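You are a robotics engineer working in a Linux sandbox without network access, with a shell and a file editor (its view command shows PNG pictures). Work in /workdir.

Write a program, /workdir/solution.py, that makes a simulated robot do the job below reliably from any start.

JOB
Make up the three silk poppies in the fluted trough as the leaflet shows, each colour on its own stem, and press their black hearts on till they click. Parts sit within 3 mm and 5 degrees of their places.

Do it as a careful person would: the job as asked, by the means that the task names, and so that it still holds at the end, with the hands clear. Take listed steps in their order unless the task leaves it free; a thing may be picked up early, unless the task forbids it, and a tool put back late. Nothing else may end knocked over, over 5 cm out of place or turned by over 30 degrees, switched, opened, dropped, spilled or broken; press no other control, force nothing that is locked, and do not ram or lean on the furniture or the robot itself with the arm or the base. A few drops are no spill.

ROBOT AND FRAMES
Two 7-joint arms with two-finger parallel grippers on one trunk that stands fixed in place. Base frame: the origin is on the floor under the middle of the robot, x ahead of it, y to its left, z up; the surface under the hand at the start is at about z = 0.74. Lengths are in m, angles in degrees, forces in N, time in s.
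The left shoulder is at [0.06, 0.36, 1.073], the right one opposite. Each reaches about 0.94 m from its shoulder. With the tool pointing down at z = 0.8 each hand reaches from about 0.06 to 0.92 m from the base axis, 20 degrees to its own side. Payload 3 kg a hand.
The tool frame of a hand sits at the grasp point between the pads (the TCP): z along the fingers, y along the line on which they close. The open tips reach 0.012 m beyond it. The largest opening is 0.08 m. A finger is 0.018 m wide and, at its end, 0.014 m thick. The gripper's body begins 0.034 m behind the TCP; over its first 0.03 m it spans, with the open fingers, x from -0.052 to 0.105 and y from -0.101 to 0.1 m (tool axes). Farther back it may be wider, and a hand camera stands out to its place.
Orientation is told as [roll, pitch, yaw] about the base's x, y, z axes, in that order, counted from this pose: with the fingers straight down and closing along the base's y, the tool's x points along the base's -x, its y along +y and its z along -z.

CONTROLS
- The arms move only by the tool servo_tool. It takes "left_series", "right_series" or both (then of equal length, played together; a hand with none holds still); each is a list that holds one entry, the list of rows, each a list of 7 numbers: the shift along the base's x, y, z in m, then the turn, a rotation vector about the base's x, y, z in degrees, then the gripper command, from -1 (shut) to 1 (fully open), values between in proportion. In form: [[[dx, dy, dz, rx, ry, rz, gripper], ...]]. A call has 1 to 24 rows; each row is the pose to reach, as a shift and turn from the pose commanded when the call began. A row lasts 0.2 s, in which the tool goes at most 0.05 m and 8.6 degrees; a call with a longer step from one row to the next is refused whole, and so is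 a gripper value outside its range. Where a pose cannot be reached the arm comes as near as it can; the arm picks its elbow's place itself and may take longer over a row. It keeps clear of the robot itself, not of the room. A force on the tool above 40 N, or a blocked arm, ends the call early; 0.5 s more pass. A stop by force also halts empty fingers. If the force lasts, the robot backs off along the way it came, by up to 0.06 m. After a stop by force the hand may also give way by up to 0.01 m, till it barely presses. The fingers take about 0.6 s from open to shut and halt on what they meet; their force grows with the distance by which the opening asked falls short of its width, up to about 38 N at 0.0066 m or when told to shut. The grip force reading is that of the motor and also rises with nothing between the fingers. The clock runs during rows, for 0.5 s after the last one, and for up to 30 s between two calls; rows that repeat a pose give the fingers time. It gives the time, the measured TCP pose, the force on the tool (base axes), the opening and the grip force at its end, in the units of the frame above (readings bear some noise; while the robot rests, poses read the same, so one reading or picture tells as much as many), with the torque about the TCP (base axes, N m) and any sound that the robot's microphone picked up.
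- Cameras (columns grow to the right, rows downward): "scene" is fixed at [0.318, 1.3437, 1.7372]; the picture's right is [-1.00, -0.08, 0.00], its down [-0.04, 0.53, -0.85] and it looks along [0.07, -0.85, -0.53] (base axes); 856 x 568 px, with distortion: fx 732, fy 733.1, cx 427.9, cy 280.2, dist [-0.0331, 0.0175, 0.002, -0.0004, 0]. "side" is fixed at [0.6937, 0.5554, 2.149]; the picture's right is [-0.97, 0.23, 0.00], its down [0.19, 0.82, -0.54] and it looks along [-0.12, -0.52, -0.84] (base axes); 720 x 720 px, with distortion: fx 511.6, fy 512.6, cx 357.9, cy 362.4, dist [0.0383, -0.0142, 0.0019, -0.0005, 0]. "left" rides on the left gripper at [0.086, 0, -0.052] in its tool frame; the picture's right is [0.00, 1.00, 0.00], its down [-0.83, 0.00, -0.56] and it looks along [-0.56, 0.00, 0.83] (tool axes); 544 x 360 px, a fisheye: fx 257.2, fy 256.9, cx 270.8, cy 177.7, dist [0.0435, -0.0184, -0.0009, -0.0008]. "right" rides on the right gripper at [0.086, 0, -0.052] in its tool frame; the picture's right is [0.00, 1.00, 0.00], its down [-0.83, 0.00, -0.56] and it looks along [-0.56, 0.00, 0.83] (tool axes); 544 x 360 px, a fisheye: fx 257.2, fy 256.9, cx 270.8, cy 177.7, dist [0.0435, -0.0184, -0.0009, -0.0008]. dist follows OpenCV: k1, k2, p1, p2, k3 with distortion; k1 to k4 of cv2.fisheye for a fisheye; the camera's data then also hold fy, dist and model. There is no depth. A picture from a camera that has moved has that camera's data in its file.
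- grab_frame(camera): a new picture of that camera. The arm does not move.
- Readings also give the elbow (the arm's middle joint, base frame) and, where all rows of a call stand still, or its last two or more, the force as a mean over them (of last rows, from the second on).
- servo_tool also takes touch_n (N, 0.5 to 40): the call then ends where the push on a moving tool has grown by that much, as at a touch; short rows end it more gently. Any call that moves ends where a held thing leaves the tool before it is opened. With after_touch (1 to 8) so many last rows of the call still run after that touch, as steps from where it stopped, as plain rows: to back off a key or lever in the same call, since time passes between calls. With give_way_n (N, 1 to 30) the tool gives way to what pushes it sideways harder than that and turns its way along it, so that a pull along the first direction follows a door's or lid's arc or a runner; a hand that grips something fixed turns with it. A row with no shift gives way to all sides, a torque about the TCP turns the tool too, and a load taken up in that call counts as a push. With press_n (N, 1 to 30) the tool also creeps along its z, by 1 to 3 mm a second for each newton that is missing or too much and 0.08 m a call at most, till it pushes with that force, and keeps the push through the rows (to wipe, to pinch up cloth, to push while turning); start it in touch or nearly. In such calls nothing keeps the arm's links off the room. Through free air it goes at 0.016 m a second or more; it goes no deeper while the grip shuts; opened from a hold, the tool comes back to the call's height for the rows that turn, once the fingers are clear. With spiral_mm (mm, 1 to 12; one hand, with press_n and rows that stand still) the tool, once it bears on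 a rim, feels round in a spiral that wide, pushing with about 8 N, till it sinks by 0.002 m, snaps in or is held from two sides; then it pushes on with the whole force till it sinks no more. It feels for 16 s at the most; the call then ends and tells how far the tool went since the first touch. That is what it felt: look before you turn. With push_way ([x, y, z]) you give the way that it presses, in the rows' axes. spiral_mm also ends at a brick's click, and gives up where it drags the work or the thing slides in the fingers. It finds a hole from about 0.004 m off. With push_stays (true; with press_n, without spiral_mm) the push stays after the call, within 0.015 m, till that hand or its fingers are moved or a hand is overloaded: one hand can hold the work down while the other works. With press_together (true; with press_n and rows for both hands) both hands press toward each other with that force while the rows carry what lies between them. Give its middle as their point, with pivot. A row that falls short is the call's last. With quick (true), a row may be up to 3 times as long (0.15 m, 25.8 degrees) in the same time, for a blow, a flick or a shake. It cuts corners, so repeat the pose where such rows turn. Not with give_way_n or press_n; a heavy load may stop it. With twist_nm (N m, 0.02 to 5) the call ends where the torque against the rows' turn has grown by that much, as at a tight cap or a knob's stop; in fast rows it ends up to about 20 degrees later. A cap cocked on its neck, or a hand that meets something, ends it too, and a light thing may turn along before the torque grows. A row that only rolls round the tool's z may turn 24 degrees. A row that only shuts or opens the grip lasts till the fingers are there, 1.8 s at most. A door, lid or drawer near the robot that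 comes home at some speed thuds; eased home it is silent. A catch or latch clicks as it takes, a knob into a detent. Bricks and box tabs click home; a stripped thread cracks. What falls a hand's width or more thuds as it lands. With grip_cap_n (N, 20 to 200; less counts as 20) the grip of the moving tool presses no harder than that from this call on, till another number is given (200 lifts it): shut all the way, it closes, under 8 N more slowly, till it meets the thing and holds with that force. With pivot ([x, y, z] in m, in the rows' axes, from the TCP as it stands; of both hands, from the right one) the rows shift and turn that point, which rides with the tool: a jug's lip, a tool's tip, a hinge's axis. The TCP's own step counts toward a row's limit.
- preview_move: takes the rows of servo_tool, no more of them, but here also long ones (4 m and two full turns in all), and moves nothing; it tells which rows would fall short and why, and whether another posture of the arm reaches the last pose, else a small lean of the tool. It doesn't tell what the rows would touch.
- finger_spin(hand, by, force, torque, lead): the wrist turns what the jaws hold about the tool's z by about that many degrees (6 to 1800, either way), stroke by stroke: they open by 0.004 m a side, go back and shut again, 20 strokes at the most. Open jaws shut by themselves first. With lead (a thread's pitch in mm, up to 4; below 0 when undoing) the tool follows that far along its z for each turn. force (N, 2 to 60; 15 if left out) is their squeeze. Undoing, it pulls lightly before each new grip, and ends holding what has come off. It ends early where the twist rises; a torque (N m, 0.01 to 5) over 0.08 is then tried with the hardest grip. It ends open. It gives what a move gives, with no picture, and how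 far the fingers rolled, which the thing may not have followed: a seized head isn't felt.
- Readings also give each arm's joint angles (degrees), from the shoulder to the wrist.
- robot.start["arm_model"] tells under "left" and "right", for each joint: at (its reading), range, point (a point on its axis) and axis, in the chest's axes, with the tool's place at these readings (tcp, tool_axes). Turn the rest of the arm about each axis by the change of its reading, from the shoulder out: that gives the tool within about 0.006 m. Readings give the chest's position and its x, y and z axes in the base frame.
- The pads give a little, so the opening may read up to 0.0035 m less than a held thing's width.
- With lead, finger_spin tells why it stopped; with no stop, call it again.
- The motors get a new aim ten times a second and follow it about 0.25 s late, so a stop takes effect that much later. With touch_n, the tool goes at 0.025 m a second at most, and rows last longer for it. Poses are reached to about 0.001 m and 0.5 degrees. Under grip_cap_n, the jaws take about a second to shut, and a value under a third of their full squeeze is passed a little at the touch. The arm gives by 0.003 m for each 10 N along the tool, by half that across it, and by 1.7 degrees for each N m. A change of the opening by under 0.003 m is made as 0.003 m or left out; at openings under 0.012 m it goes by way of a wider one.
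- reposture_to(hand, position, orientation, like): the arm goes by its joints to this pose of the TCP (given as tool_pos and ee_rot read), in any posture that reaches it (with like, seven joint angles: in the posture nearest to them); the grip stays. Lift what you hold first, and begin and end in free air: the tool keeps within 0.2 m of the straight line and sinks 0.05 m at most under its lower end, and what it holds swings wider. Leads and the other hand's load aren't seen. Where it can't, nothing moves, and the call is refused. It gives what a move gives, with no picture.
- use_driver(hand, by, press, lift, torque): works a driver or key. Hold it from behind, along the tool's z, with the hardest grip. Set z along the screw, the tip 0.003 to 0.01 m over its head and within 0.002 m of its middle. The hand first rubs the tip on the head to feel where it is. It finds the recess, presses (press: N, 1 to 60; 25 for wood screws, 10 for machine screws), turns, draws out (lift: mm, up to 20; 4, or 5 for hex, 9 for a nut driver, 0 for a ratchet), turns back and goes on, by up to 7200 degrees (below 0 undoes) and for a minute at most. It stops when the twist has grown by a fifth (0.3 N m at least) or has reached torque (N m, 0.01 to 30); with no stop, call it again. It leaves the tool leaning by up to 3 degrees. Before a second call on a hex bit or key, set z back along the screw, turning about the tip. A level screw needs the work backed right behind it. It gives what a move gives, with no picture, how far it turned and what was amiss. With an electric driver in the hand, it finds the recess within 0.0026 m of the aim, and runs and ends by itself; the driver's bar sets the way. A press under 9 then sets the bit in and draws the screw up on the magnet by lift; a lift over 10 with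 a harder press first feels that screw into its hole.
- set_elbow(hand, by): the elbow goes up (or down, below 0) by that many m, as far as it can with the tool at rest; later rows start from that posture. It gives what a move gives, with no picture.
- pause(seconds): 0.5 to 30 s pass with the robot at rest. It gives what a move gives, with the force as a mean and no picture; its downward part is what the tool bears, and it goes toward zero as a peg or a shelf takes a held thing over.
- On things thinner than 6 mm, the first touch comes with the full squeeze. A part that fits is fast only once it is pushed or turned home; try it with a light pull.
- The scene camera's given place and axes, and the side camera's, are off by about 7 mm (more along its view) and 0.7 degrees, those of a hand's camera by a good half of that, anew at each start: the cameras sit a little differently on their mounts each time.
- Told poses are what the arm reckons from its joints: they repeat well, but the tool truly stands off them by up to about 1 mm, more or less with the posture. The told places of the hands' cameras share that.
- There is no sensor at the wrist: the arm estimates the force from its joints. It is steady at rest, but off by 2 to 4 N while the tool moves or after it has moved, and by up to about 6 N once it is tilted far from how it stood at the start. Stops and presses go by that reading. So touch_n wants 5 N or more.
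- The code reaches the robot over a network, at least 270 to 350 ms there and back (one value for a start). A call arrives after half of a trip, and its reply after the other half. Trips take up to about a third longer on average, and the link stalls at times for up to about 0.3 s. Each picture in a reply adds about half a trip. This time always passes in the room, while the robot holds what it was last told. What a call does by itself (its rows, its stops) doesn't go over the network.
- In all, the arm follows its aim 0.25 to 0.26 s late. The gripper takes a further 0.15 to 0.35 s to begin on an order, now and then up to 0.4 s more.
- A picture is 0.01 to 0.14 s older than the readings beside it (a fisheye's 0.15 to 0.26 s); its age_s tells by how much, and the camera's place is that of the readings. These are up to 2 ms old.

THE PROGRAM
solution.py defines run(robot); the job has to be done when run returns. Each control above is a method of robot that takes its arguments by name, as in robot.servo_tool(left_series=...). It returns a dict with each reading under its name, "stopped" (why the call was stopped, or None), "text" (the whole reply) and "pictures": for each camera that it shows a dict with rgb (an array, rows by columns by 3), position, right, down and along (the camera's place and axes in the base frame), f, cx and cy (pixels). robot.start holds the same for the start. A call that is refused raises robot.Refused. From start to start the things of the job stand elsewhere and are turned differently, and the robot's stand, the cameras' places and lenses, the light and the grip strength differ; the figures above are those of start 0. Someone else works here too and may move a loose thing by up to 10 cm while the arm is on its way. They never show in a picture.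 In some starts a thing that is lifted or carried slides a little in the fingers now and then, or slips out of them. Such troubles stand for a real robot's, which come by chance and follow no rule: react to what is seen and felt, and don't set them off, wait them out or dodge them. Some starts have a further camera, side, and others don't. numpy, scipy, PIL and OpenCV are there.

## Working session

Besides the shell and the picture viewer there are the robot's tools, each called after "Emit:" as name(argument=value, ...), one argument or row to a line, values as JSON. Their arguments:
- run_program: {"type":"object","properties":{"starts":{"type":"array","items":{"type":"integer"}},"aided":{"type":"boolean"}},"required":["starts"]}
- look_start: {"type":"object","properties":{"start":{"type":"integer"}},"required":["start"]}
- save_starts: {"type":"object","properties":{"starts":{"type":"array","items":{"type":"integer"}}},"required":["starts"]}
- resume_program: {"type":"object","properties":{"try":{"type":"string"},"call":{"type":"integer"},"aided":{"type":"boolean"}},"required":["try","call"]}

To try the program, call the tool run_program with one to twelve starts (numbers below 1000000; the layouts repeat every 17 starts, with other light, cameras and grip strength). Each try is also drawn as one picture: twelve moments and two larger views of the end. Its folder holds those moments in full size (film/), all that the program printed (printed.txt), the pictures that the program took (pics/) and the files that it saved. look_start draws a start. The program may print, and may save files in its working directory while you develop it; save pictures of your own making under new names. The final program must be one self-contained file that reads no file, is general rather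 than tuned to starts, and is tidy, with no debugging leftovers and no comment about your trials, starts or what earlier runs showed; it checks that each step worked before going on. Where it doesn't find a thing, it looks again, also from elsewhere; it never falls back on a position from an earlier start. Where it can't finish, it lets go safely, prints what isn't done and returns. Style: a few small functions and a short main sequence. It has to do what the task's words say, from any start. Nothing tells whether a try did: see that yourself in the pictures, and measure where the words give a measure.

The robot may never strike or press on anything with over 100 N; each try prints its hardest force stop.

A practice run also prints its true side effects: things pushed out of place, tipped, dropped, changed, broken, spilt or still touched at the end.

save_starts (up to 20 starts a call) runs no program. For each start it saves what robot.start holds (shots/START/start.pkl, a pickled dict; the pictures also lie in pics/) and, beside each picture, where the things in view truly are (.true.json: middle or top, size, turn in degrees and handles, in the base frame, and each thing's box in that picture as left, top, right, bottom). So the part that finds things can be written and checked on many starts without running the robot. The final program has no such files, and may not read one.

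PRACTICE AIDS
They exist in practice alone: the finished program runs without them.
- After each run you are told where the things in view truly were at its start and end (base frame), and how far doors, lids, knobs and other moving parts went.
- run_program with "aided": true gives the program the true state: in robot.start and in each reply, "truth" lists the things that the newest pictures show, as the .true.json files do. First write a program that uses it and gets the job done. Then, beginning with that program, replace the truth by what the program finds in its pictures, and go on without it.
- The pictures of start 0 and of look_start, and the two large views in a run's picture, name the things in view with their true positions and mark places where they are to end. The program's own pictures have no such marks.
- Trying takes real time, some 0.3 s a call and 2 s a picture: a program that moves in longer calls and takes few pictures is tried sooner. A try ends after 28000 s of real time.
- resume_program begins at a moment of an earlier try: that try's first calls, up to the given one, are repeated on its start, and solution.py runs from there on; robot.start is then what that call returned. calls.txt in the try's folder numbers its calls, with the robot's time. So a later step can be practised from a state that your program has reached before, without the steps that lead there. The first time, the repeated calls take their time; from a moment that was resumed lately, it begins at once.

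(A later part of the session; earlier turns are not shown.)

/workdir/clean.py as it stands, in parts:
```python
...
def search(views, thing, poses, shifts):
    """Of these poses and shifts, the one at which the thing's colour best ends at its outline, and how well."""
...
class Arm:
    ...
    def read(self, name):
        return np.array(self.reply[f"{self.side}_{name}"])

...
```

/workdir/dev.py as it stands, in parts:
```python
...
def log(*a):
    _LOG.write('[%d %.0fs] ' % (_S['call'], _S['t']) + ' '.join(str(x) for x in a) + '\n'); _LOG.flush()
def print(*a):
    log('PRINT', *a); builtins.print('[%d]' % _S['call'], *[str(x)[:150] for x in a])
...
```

```bash
cd /workdir && python3 - <<'E'
import re,glob
w=lambda a:(a+90)%180-90
out=[]
for d in sorted(glob.glob('runs/03[4-9]*')+glob.glob('runs/040*')):
    L=open(d+'/log.txt').read().split('\n'); h=None
    for i,l in enumerate(L):
        m=re.search(r'PICK green leaves (\w+) .* y(\S+) l\S+ h(\S+) t(\S+) room',l)
        if m: h=(float(m[3]),float(m[4]))
        m=re.search(r'locate green leaves \d .*\] y(\S+) l',l)
        if m: y=float(m[1])
        m=re.search(r'grip green leaves 1 .*rot\[.*, (\S+)\] d .*share (\S+) gap (\S+)',l)
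        if m and h: out.append((round(w(y-h[0])),round(w(float(m[1]))),float(m[2]),float(m[3]),h[1])); h=None
print(len(out)); print([o for o in sorted(out,key=lambda o:abs(o[0])) if abs(o[0])>3 or o[2]<0.45])
E
```

```text
107
[(-1, 0, 0.44, 71.4, 5.0), (4, 3, 0.56, 14.3, 25.0), (-4, -3, 0.53, 14.3, 15.0), (-4, -4, 0.74, 14.3, 15.0), (-4, -2, 0.69, 14.4, 25.0), (-4, -4, 0.49, 14.3, 15.0), (-4, -4, 0.63, 14.3, 15.0), (-4, -5, 0.7, 14.3, 15.0), (-4, -5, 0.82, 14.2, 15.0), (-4, -3, 0.54, 14.3, 15.0), (-4, -4, 0.62, 14.3, 20.0), (-4, -3, 0.61, 14.3, 25.0), (4, 3, 0.49, 14.3, 15.0), (-4, -3, 0.69, 14.4, 15.0), (-4, -4, 0.68, 14.2, 20.0), (4, 2, 0.56, 14.3, 25.0), (4, 4, 0.67, 14.3, 10.0), (-4, -4, 0.76, 14.3, 15.0), (-4, -5, 0.62, 14.2, 15.0), (-5, -5, 0.65, 14.3, 20.0), (-5, -4, 0.56, 14.1, 15.0), (-8, -8, 0.65, 14.2, 15.0), (8, 8, 0.7, 14.3, 10.0), (-12, -10, 0.68, 14.1, 25.0), (-12, -10, 0.69, 14.0, 25.0), (-12, -9, 0.72, 14.1, 15.0), (-12, -10, 0.68, 13.8, 25.0), (16, 16, 0.62, 13.7, 15.0), (-16, -16, 0.48, 13.7, 15.0), (16, 14, 0.52, 13.7, 15.0), (20, 18, 0.69, 13.3, 20.0), (20, 18, 0.74, 13.3, 20.0), (23, 21, 0.56, 13.5, 15.0), (-24, -21, 0.58, 13.5, 20.0), (-24, -26, 0.18, 13.7, 10.0), (24, 23, 0.6, 13.4, 10.0), (24, 26, 0.69, 13.4, 30.0), (-24, -22, 0.46, 13.5, 20.0), (24, 23, 0.6, 13.4, 10.0), (24, 22, 0.52, 13.4, 10.0), (24, 13, 0.63, 14.0, 0.0), (25, 22, 0.48, 13.5, 15.0), (-26, -26, 0.53, 13.6, 15.0), (-40, -40, 0.85, 14.2, -45.0), (-44, 5, 0.65, 14.4, 10.0), (-44, -44, 0.46, 14.3, 30.0), (-44, -4, 0.66, 14.1, 10.0), (-44, -23, 0.73, 13.5, 20.0), (-45, -27, 0.61, 13.6, 20.0), (-48, -43, 0.11, 13.8, 10.0), (51, -4, 0.71, 14.1, 15.0), (52, 37, 0.42, 13.5, 15.0), (53, 49, 0.38, 13.6, 25.0), (60, 12, 0.77, 13.9, 0.0), (60, 56, 0.04, 14.0, 5.0), (60, 60, 0.0, 13.2, 5.0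), (-60, -25, 0.64, 13.7, 30.0), (-60, -15, 0.64, 13.8, 15.0), (-60, -13, 0.57, 13.6, 15.0), (60, 58, 0.1, 14.3, 5.0), (61, 60, 0.05, 14.1, 5.0)]
```

```bash
cd /workdir && wc -l src/* && cat mk.sh && cat dev.py
```

```text
   82 src/a_geometry.py
  129 src/b_shapes.py
  156 src/c_camera.py
  114 src/d_survey.py
  137 src/e_arm.py
  209 src/f_bench.py
  175 src/g_plan.py
  372 src/h_work.py
  136 src/j_job.py
 1510 total
#!/bin/sh
cd /workdir; cat src/[a-y]_*.py > clean.py
if [ "$1" = final ]; then cp clean.py solution.py; else cat clean.py dev.py $1 > solution.py; fi
python3 -m py_compile solution.py && wc -l clean.py


# ======== DEV TAIL (not in the final file)
import pickle, time, traceback, builtins
_LOG = open('log.txt', 'w'); _FITS = []; _TRUTH = {}; _STATES = {}; _S = dict(call=0, robot=None, t=0, pecks=[], bench=None)
def log(*a):
    _LOG.write('[%d %.0fs] ' % (_S['call'], _S['t']) + ' '.join(str(x) for x in a) + '\n'); _LOG.flush()
def print(*a):
    log('PRINT', *a); builtins.print('[%d]' % _S['call'], *[str(x)[:150] for x in a])
def _r(x, k=1): return np.round(np.asarray(x, float), k).tolist()
def _p(pose): return '%s y%.1f l%.1f' % (_r(pose[:3, 3] * 1000), yaw_of(pose), np.degrees(np.arccos(np.clip(pose[2, 2], -1, 1))))
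class _Robot:
    def __init__(s, r): s.r = r; s.start = r.start; s.Refused = r.Refused
    def __getattr__(s, name):
        def f(**k):
            if time.time() - _S['t0'] > 3900: raise RuntimeError('dev watchdog')
            _S['call'] += 1; rep = getattr(s.r, name)(**k); _S['t'] = rep.get('time', _S['t'])
            for p in rep.get('pictures', {}).values(): p['call'] = _S['call']
            if name == 'grab_frame' and rep.get('truth'): _TRUTH[_S['call']] = rep['truth']
            heard = [l for l in rep['text'].split('\n') if 'heard' in l]
            if rep.get('stopped') or heard: log('   !', rep.get('stopped'), heard, rep.get('left_ft_force'), rep.get('right_ft_force'))
            if name == 'set_elbow': log('   elbow', k['hand'])
            return rep
        return f
_fit = fit
def _att(t):
    al = [SHAPES[t.kind], *FALLEN.get(t.kind, []), *(f.righted for f in FALLEN.get(t.kind, []))]
    return al.index(t.shape)
def fit(views, thing, pose, spread, *a):
    out, share = _fit(views, thing, pose, spread, *a)
    caller = traceback.extract_stack(limit=5); names = [c.name for c in caller]
    if 'sightings' not in names:
        vs = []
        for v in views:
            d = {k: x for k, x in v.__dict__.items() if k not in ('rgb', 'tints', 'clear', 'picture')}
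            d['picture'] = {k: x for k, x in v.picture.items() if k != 'rgb'}; d['clear'] = cv2.imencode('.png', v.clear)[1]; vs.append(d)
        _FITS.append(dict(call=_S['call'], who=[n for n in names[:-1] if n[0] != '<' and n != 'best_fit'][-1], views=vs, kind=thing.kind, att=_att(thing), colour=thing.colour, pose=pose, spread=spread, out=out, share=share, args=a))
    return out, share
def _wrap(name, before=None, after=None):
    f = globals()[name]
    def g(*a, **k):
        st = before(*a, **k) if before else None
        out = f(*a, **k)
        if after: after(st, out, *a, **k)
        return out
    g.__name__ = name; globals()[name] = g
def _hands(b): return ' '.join('%s h%.0f t%.0f' % (a.side, heading_of(a.pose), tilt_of(a.pose)) for a in b.arms if a.pose[0, 3] > 0.6)
def _lev(arm): return tool_frame((0, 0, 0), 0, tilt_of(arm.pose)) @ arm.grip
def _lp(P): return '%s rot%s' % (_r(P[:3, 3] * 1000), _r(Rotation.from_matrix(P[:3, :3]).as_euler('zyx', degrees=True)[::-1]))
def _state(b):
    th = lambda t: (t.kind, t.colour, None if t.pose is None else t.pose.copy(), _att(t), t.upset)
    return dict(large=[th(t) for t in (b.trough, b.rack, b.leaflet)], loose=[th(t) for t in b.loose], flowers=[[th(t) for t in f.parts] for f in b.flowers],
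                mirages=list(b.mirages), arms=[(a.mount, a.white, a.held and b.loose.index(a.held)) for a in b.arms])
_wrap('survey', lambda b, *a: _STATES.update({_S['call']: _state(b)}), lambda st, out, b, *a: log('SURVEY trough', _p(b.trough.pose), '|', '; '.join('%s %s' % (t, None if t.pose is None else _p(t.pose) + (' A%d' % _att(t) if t.upset else '')) for t in b.loose)))
_wrap('locate', lambda v, t, *a, **k: t.pose.copy(), lambda st, out, v, t, *a, **k: log('  locate', t, len(v), _p(out), 'd', _r((out - st)[:3, 3] * 1000), 'share %.2f' % max(f['share'] for f in _FITS[-5:] if f['kind'] == t.kind and f['call'] == _S['call'])))
_wrap('feel_grip', lambda arm, *a, **k: _lev(arm), lambda st, out, arm, v, *a, **k: log('  grip', arm.held, len(v), _lp(_lev(arm)), 'd', _r((_lev(arm) - st)[:3, 3] * 1000), 'share %.2f gap %.1f sag %.1f' % (out or 0, 1000 * arm.read('finger_gap'), 1000 * arm.sag)))
def _ch(name):
    def after(st, out, *a):
        if 'make_room' not in [c.name for c in traceback.extract_stack(limit=6)]:
            log(name, out[1].thing, out[2].side, _p(out[1].pose), 'h%.0f t%.0f room %.0f score %.1f' % (heading_of(out[3]), tilt_of(out[3]), out[1].room(out[2], out[3]), out[0]))
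    return after
_wrap('choose_grip', None, _ch('PICK')); _wrap('choose_righting', None, _ch('RIGHT'))
_wrap('examine', None, lambda st, out, b, t: (log(' EXAMINE', t, _p(t.pose), [x.shape for x in attitudes(t)].index(t.shape)), _S['pecks'].append('E%d' % [x.shape for x in attitudes(t)].index(t.shape))))
_wrap('slide', lambda b, sh: (log('SLIDE', _r(1000 * sh), (lambda r, a, t: (r, a and a.side, a and (heading_of(t), tilt_of(t))))(*choose_trough_grip(b, sh))), _S['pecks'].append('SLIDE')), None)
_wrap('choose_drop', None, lambda st, out, arm, *a: log(' DROP', _p(out[1]), 'h%.0f t%.0f room %.0f' % (heading_of(T := out[1] @ np.linalg.inv(arm.grip)), tilt_of(T), out[0].room(arm, T))))
def _pk(st, out, arm, tool, *a):
    n = _S.pop('lags', 0); d = a[1][n - 1] if out else None
    log('  PECK', arm.held, d); _S['pecks'].append(arm.held.kind[:2] + ('' if d == (0, 0) else 'X' if d is None else '(%g,%g)' % d))
_wrap('peck', lambda *a: _S.pop('lags', 0), _pk)
_lag = Arm.lag
def _l(s): x = _lag(s); _S['lags'] = _S.get('lags', 0) + 1; log('   lag %.1f F' % (x * 1000), s.read('ft_force').tolist()); return x
Arm.lag = _l
_wrap('check_seat', None, lambda st, out, b, f, part: log('  SEAT', part, 'dz %.1f' % (1000 * (_FITS[-1]['out'][2, 3] - f.seat(part.kind))), 'share %.2f' % max(x['share'] for x in _FITS[-5:] if x['call'] == _S['call']), 'yaw err %.1f' % out))
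_wrap('turn_part', None, lambda st, out, b, site, angle: (log('  TWIST', site.thing, _r(angle), _hands(b)), _S['pecks'].append('T%d' % angle)))
_wrap('press_heart', None, lambda st, out, b, f, lean: (log('  PRESS', f.clicked, _r(1000 * lean), _hands(b)), _S['pecks'].append('CLICK' if f.clicked else 'NOCLICK')))
_wrap('find_lean', None, lambda st, out, b, f: (log('  LEAN', f, d := _r(1000 * out[:2])), _S['pecks'].append('L%.0f' % np.hypot(*d))))
_wrap('push_leaves', None, lambda st, out, b, f, turn, more: (log('  PUSH', f, _r(turn), _r(more)), _S['pecks'].append('P%d' % turn)))
_wrap('set_down', None, lambda st, out, *a: _S['pecks'].append('_'))
def _judge(r):
    r.grab_frame(camera='scene'); last = _TRUTH[max(_TRUTH)]; last = last['things'] if isinstance(last, dict) else last
    tr = [t for t in last if 'trough' in t['name']][0]; out = []
    for stem, colour, along in FLOWERS:
        hole = place(frame(tr['centre'], tr['yaw']), (along, 0, 0)); s = colour[0] + ':'
        for name, turn, spin in (('leaf', 25, 180), ('ring', 0, 72), ('cup', 36, 72)):
            on = [t for t in last if name in t['name'] and t['centre'][2] > 0.8 and np.hypot(*(t['centre'] - hole)[:2]) < 0.012]
            s += '%+d' % wrap(on[0]['yaw'] - tr['yaw'] - turn, spin) if on else '?'
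        out.append(s + (' d%.0f' % (1000 * np.hypot(*(on[0]['centre'] - hole)[:2])) if on else ''))
    builtins.print('JUDGE', *out)
_run = run
def run(robot):
    t0 = _S['t0'] = time.time()
    try:
        _run(r := _Robot(robot))
        if _TRUTH: _judge(r)
    except Exception: builtins.print(traceback.format_exc()[-1500:]); log(traceback.format_exc())
    finally:
        pickle.dump(_FITS, open('fits.pkl', 'wb')); pickle.dump((_TRUTH, _STATES), open('truth.pkl', 'wb')); builtins.print('calls', _S['call'], 'sim', _S['t'], 'real %.0f' % (time.time() - t0), ' '.join(_S['pecks']))
```

```bash
cd /workdir && cat src/a_geometry.py src/b_shapes.py src/c_camera.py
```

```text
"""Makes up three silk poppies in the trough, as the leaflet shows.

Everything is found with the hand cameras, by laying models of the parts over their outlines in the pictures.
A part and the pin that it goes on are each measured from the same two places relative to the hand, so that
the errors of the camera cancel. Poses are 4 x 4 matrices; a thing's z runs up its axis from its foot.
"""
import copy
import itertools

import cv2
import numpy as np
from scipy import ndimage
from scipy.spatial import cKDTree
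from scipy.spatial.distance import cdist
from scipy.spatial.transform import Rotation

TABLE = 0.74
UP = np.array([0.0, 0.0, 1.0])


class Trouble(Exception):
    """A step did not work out."""


# ---------------------------------------------------------------- geometry

def unit(vectors):
    return vectors / np.maximum(np.linalg.norm(vectors, axis=-1, keepdims=True), 1e-12)


def wrap(angle, period=360):
    return (angle + period / 2) % period - period / 2


def best_of(choices):
    """Of these tuples, the one with the highest first entry."""
    return max(choices, key=lambda choice: choice[0])


def frame(position=(0, 0, 0), yaw=0, pitch=0):
    pose = np.eye(4)
    pose[:3, :3] = Rotation.from_euler("yz", [pitch, yaw], degrees=True).as_matrix()
    pose[:3, 3] = position
    return pose


def tool_frame(position, heading, tilt):
    """The hand faces `heading` and leans back by `tilt`, which lowers its camera."""
    return frame(position, heading, 180 - tilt)


def heading_of(tool):
    return np.degrees(np.arctan2(-tool[0, 1], tool[1, 1]))


def tilt_of(tool):
    return np.degrees(np.arctan2(-tool[2, 0], -tool[2, 2]))


def yaw_of(pose):
    return np.degrees(np.arctan2(pose[1, 0] - pose[0, 1], pose[0, 0] + pose[1, 1]))


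def place(pose, points):
    return np.asarray(points) @ pose[:3, :3].T + pose[:3, 3]


def shifted(pose, shift):
    moved = pose.copy()
    moved[:3, 3] += shift
    return moved


def turned(pose, rotation, about):
    """The pose turned by a rotation vector (degrees) about a point."""
    turn = np.eye(4)
    turn[:3, :3] = Rotation.from_rotvec(rotation, degrees=True).as_matrix()
    return shifted(turn @ shifted(pose, -about), about)


def turn_between(start, end):
    return Rotation.from_matrix(end[:3, :3] @ start[:3, :3].T).as_rotvec(degrees=True)


# ---------------------------------------------------------------- the parts (sizes in mm)

RIM = np.array([102, 107, 105, 99, 92, 89, 81, 86, 91, 93, 99, 105, 106, 102, 99, 99, 100, 95, 78, 78,
                89, 100, 105, 104, 100, 100, 105, 105, 98, 86, 76, 83, 97, 100, 99, 99, 104, 107, 106, 101,
                92, 85, 77, 85, 91, 96, 99, 105, 106, 103, 99, 99, 99, 94, 79, 84, 95, 100, 98, 98, 102]) / 100


def sweep(radii, heights):
    angles = np.linspace(0, 2 * np.pi, radii.shape[1])
    return np.stack([radii * np.cos(angles), radii * np.sin(angles), heights], -1)


def lathe(*profile, sides=24):
    return sweep(*np.array(profile, float).T[..., None].repeat(sides + 1, -1))


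def petals(radii, heights):
    """Five petals: a bowl through four points of its profile, cut off along the wavy rim."""
    out = np.linspace(0, 1, 7)[:, None] * RIM
    return sweep(*(np.polyval(np.polyfit(np.linspace(0, 1, 4), values, 3), out) for values in (radii, heights)))


def blade(side):
    out, across = np.meshgrid((1 - np.cos(np.linspace(0, np.pi, 15))) / 2, [-1, 0, 1])
    return np.stack([side * (6 + 29.7 * out), 15.6 * across * np.sqrt(out - out ** 2), 5.1 + 10.6 * out + 1 - 2 * across ** 2], -1)


def rod(length, collar):
    steps = [(3.36, 0, collar - 8), (6.15, collar, collar), (3.36, collar + 2, length - 27), (1.9, length - 27, length - 3)]
    profile = [(radius, z) for radius, low, high in steps for z in np.linspace(low, high, 1 + int(high - low) // 6)]
    return lathe((0, 0), *profile, (1.45, length), (0, length), sides=12)


def tip(length):
    """The last of a stem, counted from its top."""
    return lathe((0, -length), *((1.9, z) for z in np.linspace(-length, -3, 5)), (1.45, 0), (0, 0), sides=12)


def slab(low, high, step=6):
    """A box, as a stack of rings round its z."""
    xs, ys, zs = (np.linspace(a, b, 2 + int(b - a) // step) for a, b in zip(low, high))
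    ring = [(x, ys[0]) for x in xs] + [(xs[-1], y) for y in ys] + [(x, ys[-1]) for x in xs[::-1]] + [(xs[0], y) for y in ys[::-1]]
    lid = np.array([(x, ys.mean()) for x, _ in ring])
    return np.array([np.insert(np.array(rim), 2, z, 1) for rim, z in [(lid, zs[0]), *((ring, z) for z in zs), (lid, zs[-1])]])


class Shape:
    """A mesh. `hold` is the height at which it is gripped, `width` its width there, and `spin` the turn that
    makes it look the same again (0 if it is round). One that has tipped about its y by `fall` degrees is `righted`,
    wholly or in part, by a `turn` back."""

    def __init__(self, *grids, hold=0, width=0, spin=0, fall=0):
        self.grids, self.hold, self.width, self.spin, self.fall = grids, hold / 1000, width / 1000, spin, fall
        self.turn, self.righted = 0, None
        self.points = np.concatenate([grid.reshape(-1, 3) for grid in grids]) / 1000
        self.height, self.middle = self.points[:, 2].max(), (self.points.min(0) + self.points.max(0)) / 2
        self.sparse = self.points[np.unique(np.rint(self.points / 0.005), axis=0, return_index=True)[1]]
        quads, first = [], 0
        for grid in grids:
            index = first + np.arange(grid.size // 3).reshape(grid.shape[:2])
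            quads.append(np.stack([index[:-1, :-1], index[:-1, 1:], index[1:, 1:], index[1:, :-1]], -1).reshape(-1, 4))
            first += index.size
        self.quads = np.concatenate(quads)


SHAPES = {
    "short stem": Shape(rod(136, 63.5), hold=98, width=6),
    "medium stem": Shape(rod(166, 74.5), hold=128, width=6),
    "long stem": Shape(rod(196, 86), hold=158, width=6),
    "leaves": Shape(lathe((0, 0), (7.3, 0), (7.3, 14), (0, 14)), blade(1), blade(-1), hold=13, width=14, spin=180),
    "calyx": Shape(lathe((0, 0), (7.2, 0), (9.25, 3), (9.5, 9), (0, 9)), hold=6, width=17),
    "ring": Shape(lathe((0, 0), (7.8, 0), (7.8, 5), (0, 5)), petals((7.07, 17.59, 24.26, 28.78), (1.38, 7.52, 10.55, 14.72)),
                  hold=10, width=55.5, spin=72),
    "cup": Shape(lathe((0, 0), (7.8, 0), (7.8, 4), (0, 4)), petals((6.11, 15.44, 18.55, 19.86), (2.2, 10.2, 16.1, 22.1)),
                 hold=16.5, width=36, spin=72),
    "heart": Shape(lathe((0, 0), (7.1, 0), (7.1, 17.5), (7.8, 19), (7.3, 20.5), (4, 22.3), (0, 23)), hold=20, width=14),
    "tip for leaves": Shape(tip(27), lathe((0, -55), *((3.36, z) for z in np.linspace(-55, -27, 6)), (0, -27))),
    "tip for ring": Shape(tip(18), lathe((0, -27), (7.2, -27), (9.25, -24), (9.5, -18), (0, -18))),
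    "tip for cup": Shape(tip(13)),
    "tip for heart": Shape(tip(9)),
    "foot": Shape(lathe((0, 0), (2.4, 0), *((3.36, z) for z in np.linspace(1.2, 8, 3)), (0, 8))),
    "crown": Shape(lathe((0, 18), (7.5, 18), (7.8, 19), (7.3, 20.5), (4, 22.3), (0, 23))),
    "foam": Shape(slab((-118, -28, 53.5), (118, 28, 53.5)), hold=52, spin=180),
    "eyelet": Shape(lathe((0, 0), (7.4, 0))),
    "trough": Shape(slab((-124, -34, 0), (124, 34, 54)), hold=44, width=68),
    "rack": Shape(slab((-78, -18, 0), (78, 18, 30))),
    "leaflet": Shape(place(frame(pitch=31), slab((0, -214, 0), (1, 214, 310), step=9))),
    "disc": Shape(place(frame((0, 0, 40), pitch=-59), lathe((0, 0), (21, 0))), hold=40, width=42),
    "pads": Shape(slab((-9, 40, -4.85), (7.8, 49.6, 10.5)), slab((-9, -49.6, -4.85), (7.8, -40, 10.5))),
}
SHAPES["tip for calyx"] = SHAPES["tip for leaves"]


def fallen(kind, fall, turn, hold, width):
    """A part as it lies on the table when it has tipped over by `fall` degrees, to be gripped `hold` mm up its axis."""
    def tipped(angle, least):
        grids = [place(frame(pitch=angle) @ frame(yaw=90 * (kind == "leaves")), grid - hold * UP) for grid in SHAPES[kind].grids]
        height = max(least, *(-grid[..., 2].min() for grid in grids))
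        spin = 360 if angle % 180 else SHAPES[kind].spin
        return Shape(*(grid + height * UP for grid in grids), hold=height, width=width, spin=spin, fall=angle)
    shape = tipped(fall, 0)
    shape.turn, shape.righted = turn, tipped(fall - turn, 18)
    return shape


FALLEN = {kind: [fallen(kind, fall, turn, hold, width) for fall, turn in falls] for kind, hold, width, *falls in [
    ("short stem", 90, 6, (90, 90)), ("medium stem", 95, 6, (90, 90)), ("long stem", 105, 6, (90, 90)),
    ("leaves", 15.7, 70, (90, 80), (156, 70)), ("calyx", 6, 18, (92, 80), (180, 85)), ("ring", 14, 55.5, (180, 90)),
    ("cup", 19, 37, (46, 46), (180, 90)), ("heart", 14, 14, (90, 82))]}


class Thing:
    """`upset` is set while it isn't sure that the thing stands upright."""

    def __init__(self, kind, colour, pose=None, shape=None):
        self.kind, self.colour, self.pose, self.shape, self.upset = kind, colour, pose, shape or SHAPES[kind], False

    def __str__(self):
        return f"{self.colour} {self.kind}"

    def points(self):
        return place(self.pose, self.shape.sparse)

    def covers(self, points, margin):
        """Whether any of these points comes this near to the ground that the thing stands over."""
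        off = np.abs(place(np.linalg.inv(self.pose), points) - self.shape.middle) - np.ptp(self.shape.sparse, axis=0) / 2
        return bool((np.linalg.norm(np.maximum(off[..., :2], 0), axis=-1) <= margin).any())


# ---------------------------------------------------------------- pictures

SWELL = 0.4
CAMERA_AT = np.array([0.0863, 0.0, -0.052])
CAMERA_AXES = np.array([[0, 1, 0], [-0.827, 0, -0.5622], [-0.5622, 0, 0.827]])


def ramp(values, low, high):
    return np.clip((values - low) / (high - low), 0, 1)


class View:
    """A hand camera's picture. `mount` is the camera's offset from its told place, `white` the table's colour."""

    def __init__(self, picture, gap, mount, white):
        self.picture, self.gap, self.white = picture, gap, white
        self.rgb = picture["rgb"].astype(np.float32)
        told = np.array([picture["right"], picture["down"], picture["along"]], float)
        self.tool = np.eye(4)
        self.tool[:3, :3] = Rotation.from_matrix(told.T @ CAMERA_AXES).as_matrix()
        self.tool[:3, 3] = picture["position"] - self.tool[:3, :3] @ CAMERA_AT
        self.camera = np.eye(4)
        self.camera[:3, :3] = CAMERA_AXES.T
        self.camera[:3, 3] = CAMERA_AT
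        self.camera = self.tool @ mount @ self.camera
        self.tints = {}
        rows, columns = np.indices(self.rgb.shape[:2])
        self.clear = (np.hypot(columns - picture["cx"], rows - picture["cy"]) < 272).astype(np.uint8)
        self.clear[:3] = self.clear[-3:] = self.clear[:, :3] = self.clear[:, -3:] = 0

    def seen_from(self, pose):
        """The same view, with coordinates counted in the frame `pose`."""
        view = copy.copy(self)
        view.camera = np.linalg.inv(pose) @ self.camera
        return view

    def without(self, *clouds):
        """The same view, blind where the convex hulls of these points cover it."""
        view = copy.copy(self)
        view.clear = self.clear.copy()
        for points in clouds:
            cv2.fillConvexPoly(view.clear, cv2.convexHull(np.rint(self.project(points)).astype(np.int32)), 0)
        return view

    def project(self, points):
        lens, local = self.picture, (points - self.camera[:3, 3]) @ self.camera[:3, :3]
        radius = np.hypot(local[..., 0], local[..., 1]) + 1e-12
        angle = np.arctan2(radius, local[..., 2])
        bent = angle * np.polyval([*lens["dist"][::-1], 1], np.minimum(angle, 1.25) ** 2)
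        return local[..., :2] * (bent / radius)[..., None] * [lens["f"], lens["fy"]] + [lens["cx"], lens["cy"]]

    def sample(self, image, pixels, method=cv2.INTER_LINEAR):
        grid = pixels.reshape(-1, pixels.shape[-2], 2).astype(np.float32)
        return cv2.remap(image, grid, None, method).reshape(pixels.shape[:-1] + image.shape[2:])

    def sees(self, pixels):
        return self.sample(self.clear, pixels, cv2.INTER_NEAREST)

    def tint(self, colour):
        """How much each pixel looks like this colour (0 to 1), whatever the shade that it lies in."""
        if not self.tints:
            shade = np.log((cv2.GaussianBlur(self.rgb, (0, 0), 0.9) + 4) / (self.white + 4)).astype(np.float32)
            red, blue, light = shade[..., 0] - shade[..., 1], shade[..., 2] - shade[..., 1], shade.mean(-1)
            green = ramp(-red - 0.35 * blue, 0.03, 0.15) * ramp(blue, 0.15, 0.05)
            self.tints.update(
                red=ramp(red, 0.25, 0.5), blue=ramp(blue - red, 0.08, 0.3), green=green,
                cream=ramp(red - blue, 0.17, 0.33) * ramp(red + 0.55 * blue, 0.08, 0.03) * ramp(red, -0.06, 0.02),
                yellow=ramp(-blue, 0.35, 0.65), white=ramp(light, -1.15, -0.8) * (1 - green), dark=ramp(light, -0.3, -1.8),
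                black=np.maximum(ramp(light, -0.8, -1.4), ramp(-blue, 0.25, 0.5)))
            self.tints["gold"] = ramp(-blue, 0.3, 0.5) * ramp(np.abs(red + 0.02), 0.22, 0.12)
            self.tints["not red"] = ramp(red + 0.5 * blue, 0.3, -0.15)
            self.tints["deep green"] = green * ramp(-red - blue, 0.55, 0.75).clip(0.4)
        return self.tints[colour]


def outline(view, shape, pose, fine=4):
    """The model's outline in the picture: its pixels, their outward normals and the model's points there."""
    pixels = view.project(place(pose, shape.points))
    corner = np.floor(pixels.min(0)) - 2
    canvas = np.zeros(((pixels.max(0) - corner + 3) * fine).astype(int)[::-1], np.uint8)
    for quad in np.rint((pixels - corner) * fine * 16).astype(np.int32)[shape.quads]:
        cv2.fillConvexPoly(canvas, quad, 1, cv2.LINE_8, 4)
    loops = [loop[:, 0] / fine + corner for loop in cv2.findContours(canvas, cv2.RETR_EXTERNAL, cv2.CHAIN_APPROX_NONE)[0]]
    along = np.concatenate([unit(ndimage.gaussian_filter1d(loop, fine, 0, 1, mode="wrap"))[::6] for loop in loops])
    contour = np.concatenate([ndimage.gaussian_filter1d(loop, fine / 2, 0, mode="wrap")[::6] for loop in loops])
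    return contour, along[:, ::-1] * [-1, 1], shape.points[cKDTree(pixels).query(contour)[1]]


def edges(view, colour, pixels, normals, reach):
    """How far along each normal the thing's colour ends in the picture, and how sure that is."""
    steps = np.arange(-reach - 2, reach + 2.1, 0.25)
    lines = np.array([pixels[:, None] + steps[:, None] * normals[:, None] + side * normals[:, None, ::-1] * [-1, 1]
                      for side in (-1, 0, 1)])
    profile = view.sample(view.rgb, lines, cv2.INTER_CUBIC).mean(0)
    slope = 4 * np.linalg.norm(ndimage.gaussian_filter1d(profile, 2.5, 1, 1, mode="nearest"), axis=2)
    tint = view.sample(view.tint(colour), lines).mean(0)
    ends = np.maximum(tint[:, :-16] - tint[:, 16:], 0) * view.sees(lines).min(0)[:, 8:-8]
    before, here, after = slope[:, 7:-9], slope[:, 8:-8], slope[:, 9:-7]
    sure = (here >= before) * (here >= after) * ramp(here, 1, 7) * ramp(ends, 0, 0.5)
    best = np.arange(len(pixels)), np.argmax(sure * np.sqrt(here) * np.exp(-0.5 * (steps[8:-8] / reach) ** 2), 1)
    bend = np.minimum(before[best] - 2 * here[best] + after[best], -1e-6)
    return steps[8:-8][best[1]] + 0.125 * (before[best] - after[best]) / bend * (sure[best] > 0), sure[best]


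def fit(views, thing, pose, spread, reaches=(6, 3, 2, 1.5)):
    """Moves the thing's model from `pose` onto its edges; returns the pose and the share of the outline that fits.

    `spread` tells how far it may be off: along x, y, z (mm) and about them (degrees). A seventh unknown takes up
    how much blur makes the thing look thicker or thinner."""
    scale = np.array(spread) * [1e-3, 1e-3, 1e-3, 1, 1, 1]
    middle = place(pose, UP * thing.shape.hold)

    def moved(change):
        return shifted(turned(pose, (change * scale)[3:], middle), (change * scale)[:3])

    change = np.zeros(6)
    for reach in reaches:
        now, nudged, rows = moved(change), [moved(change + nudge) for nudge in 1e-3 * np.eye(6)], []
        for view in views:
            pixels, normals, points = outline(view, thing.shape, now)
            motion = np.array([view.project(place(other, points)) for other in nudged]) - view.project(place(now, points))
            rows.append(np.c_[1e3 * (motion * normals).sum(2).T, np.full(len(pixels), SWELL),
                              *edges(view, thing.colour, pixels, normals, reach), view.sees(pixels)])
        rows = np.concatenate(rows)
        slopes, offsets, sure, seen = rows[:, :7], *rows[:, 7:].T
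        weights = sure
        for _ in range(8):
            step = np.linalg.solve(slopes.T @ (slopes * weights[:, None]) + np.eye(7), slopes.T @ (weights * offsets) - [*change, 0])
            misses = offsets - slopes @ step
            weights = sure / (1 + (misses / (0.3 * reach)) ** 2)
        change += step[:6]
    return moved(change), np.sum((np.abs(misses) < 0.8) & (sure > 0.2)) / max(seen.sum(), 20)


def grid(radius, step, depth=0):
    across, down = (np.arange(-(size // step), size // step + 1) * step / 1000 for size in (radius, depth))
    return np.stack(np.meshgrid(across, across, down), -1).reshape(-1, 3)


def search(views, thing, poses, shifts):
    """Of these poses and shifts, the one at which the thing's colour best ends at its outline, and how well."""
    found = []
    for pose in poses:
        total, seen = np.zeros((2, len(shifts)))
        for view in views:
            pixels, normals, points = outline(view, thing.shape, pose, fine=2)
            points = place(pose, points)
            pixels = pixels + view.project(points + shifts[:, None]) - view.project(points)
            inner, outer, tint = pixels - 1.3 * normals, pixels + 2.5 * normals, view.tint(thing.colour)
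            visible = view.sees(inner) * view.sees(outer)
            total += ((view.sample(tint, inner) - view.sample(tint, outer)) * visible).sum(1)
            seen += np.maximum(visible.sum(1), len(points) / 3)
        found.append((shifted(pose, shifts[np.argmax(total / seen)]), np.max(total / seen)))
    return max(found, key=lambda pair: pair[1])
```

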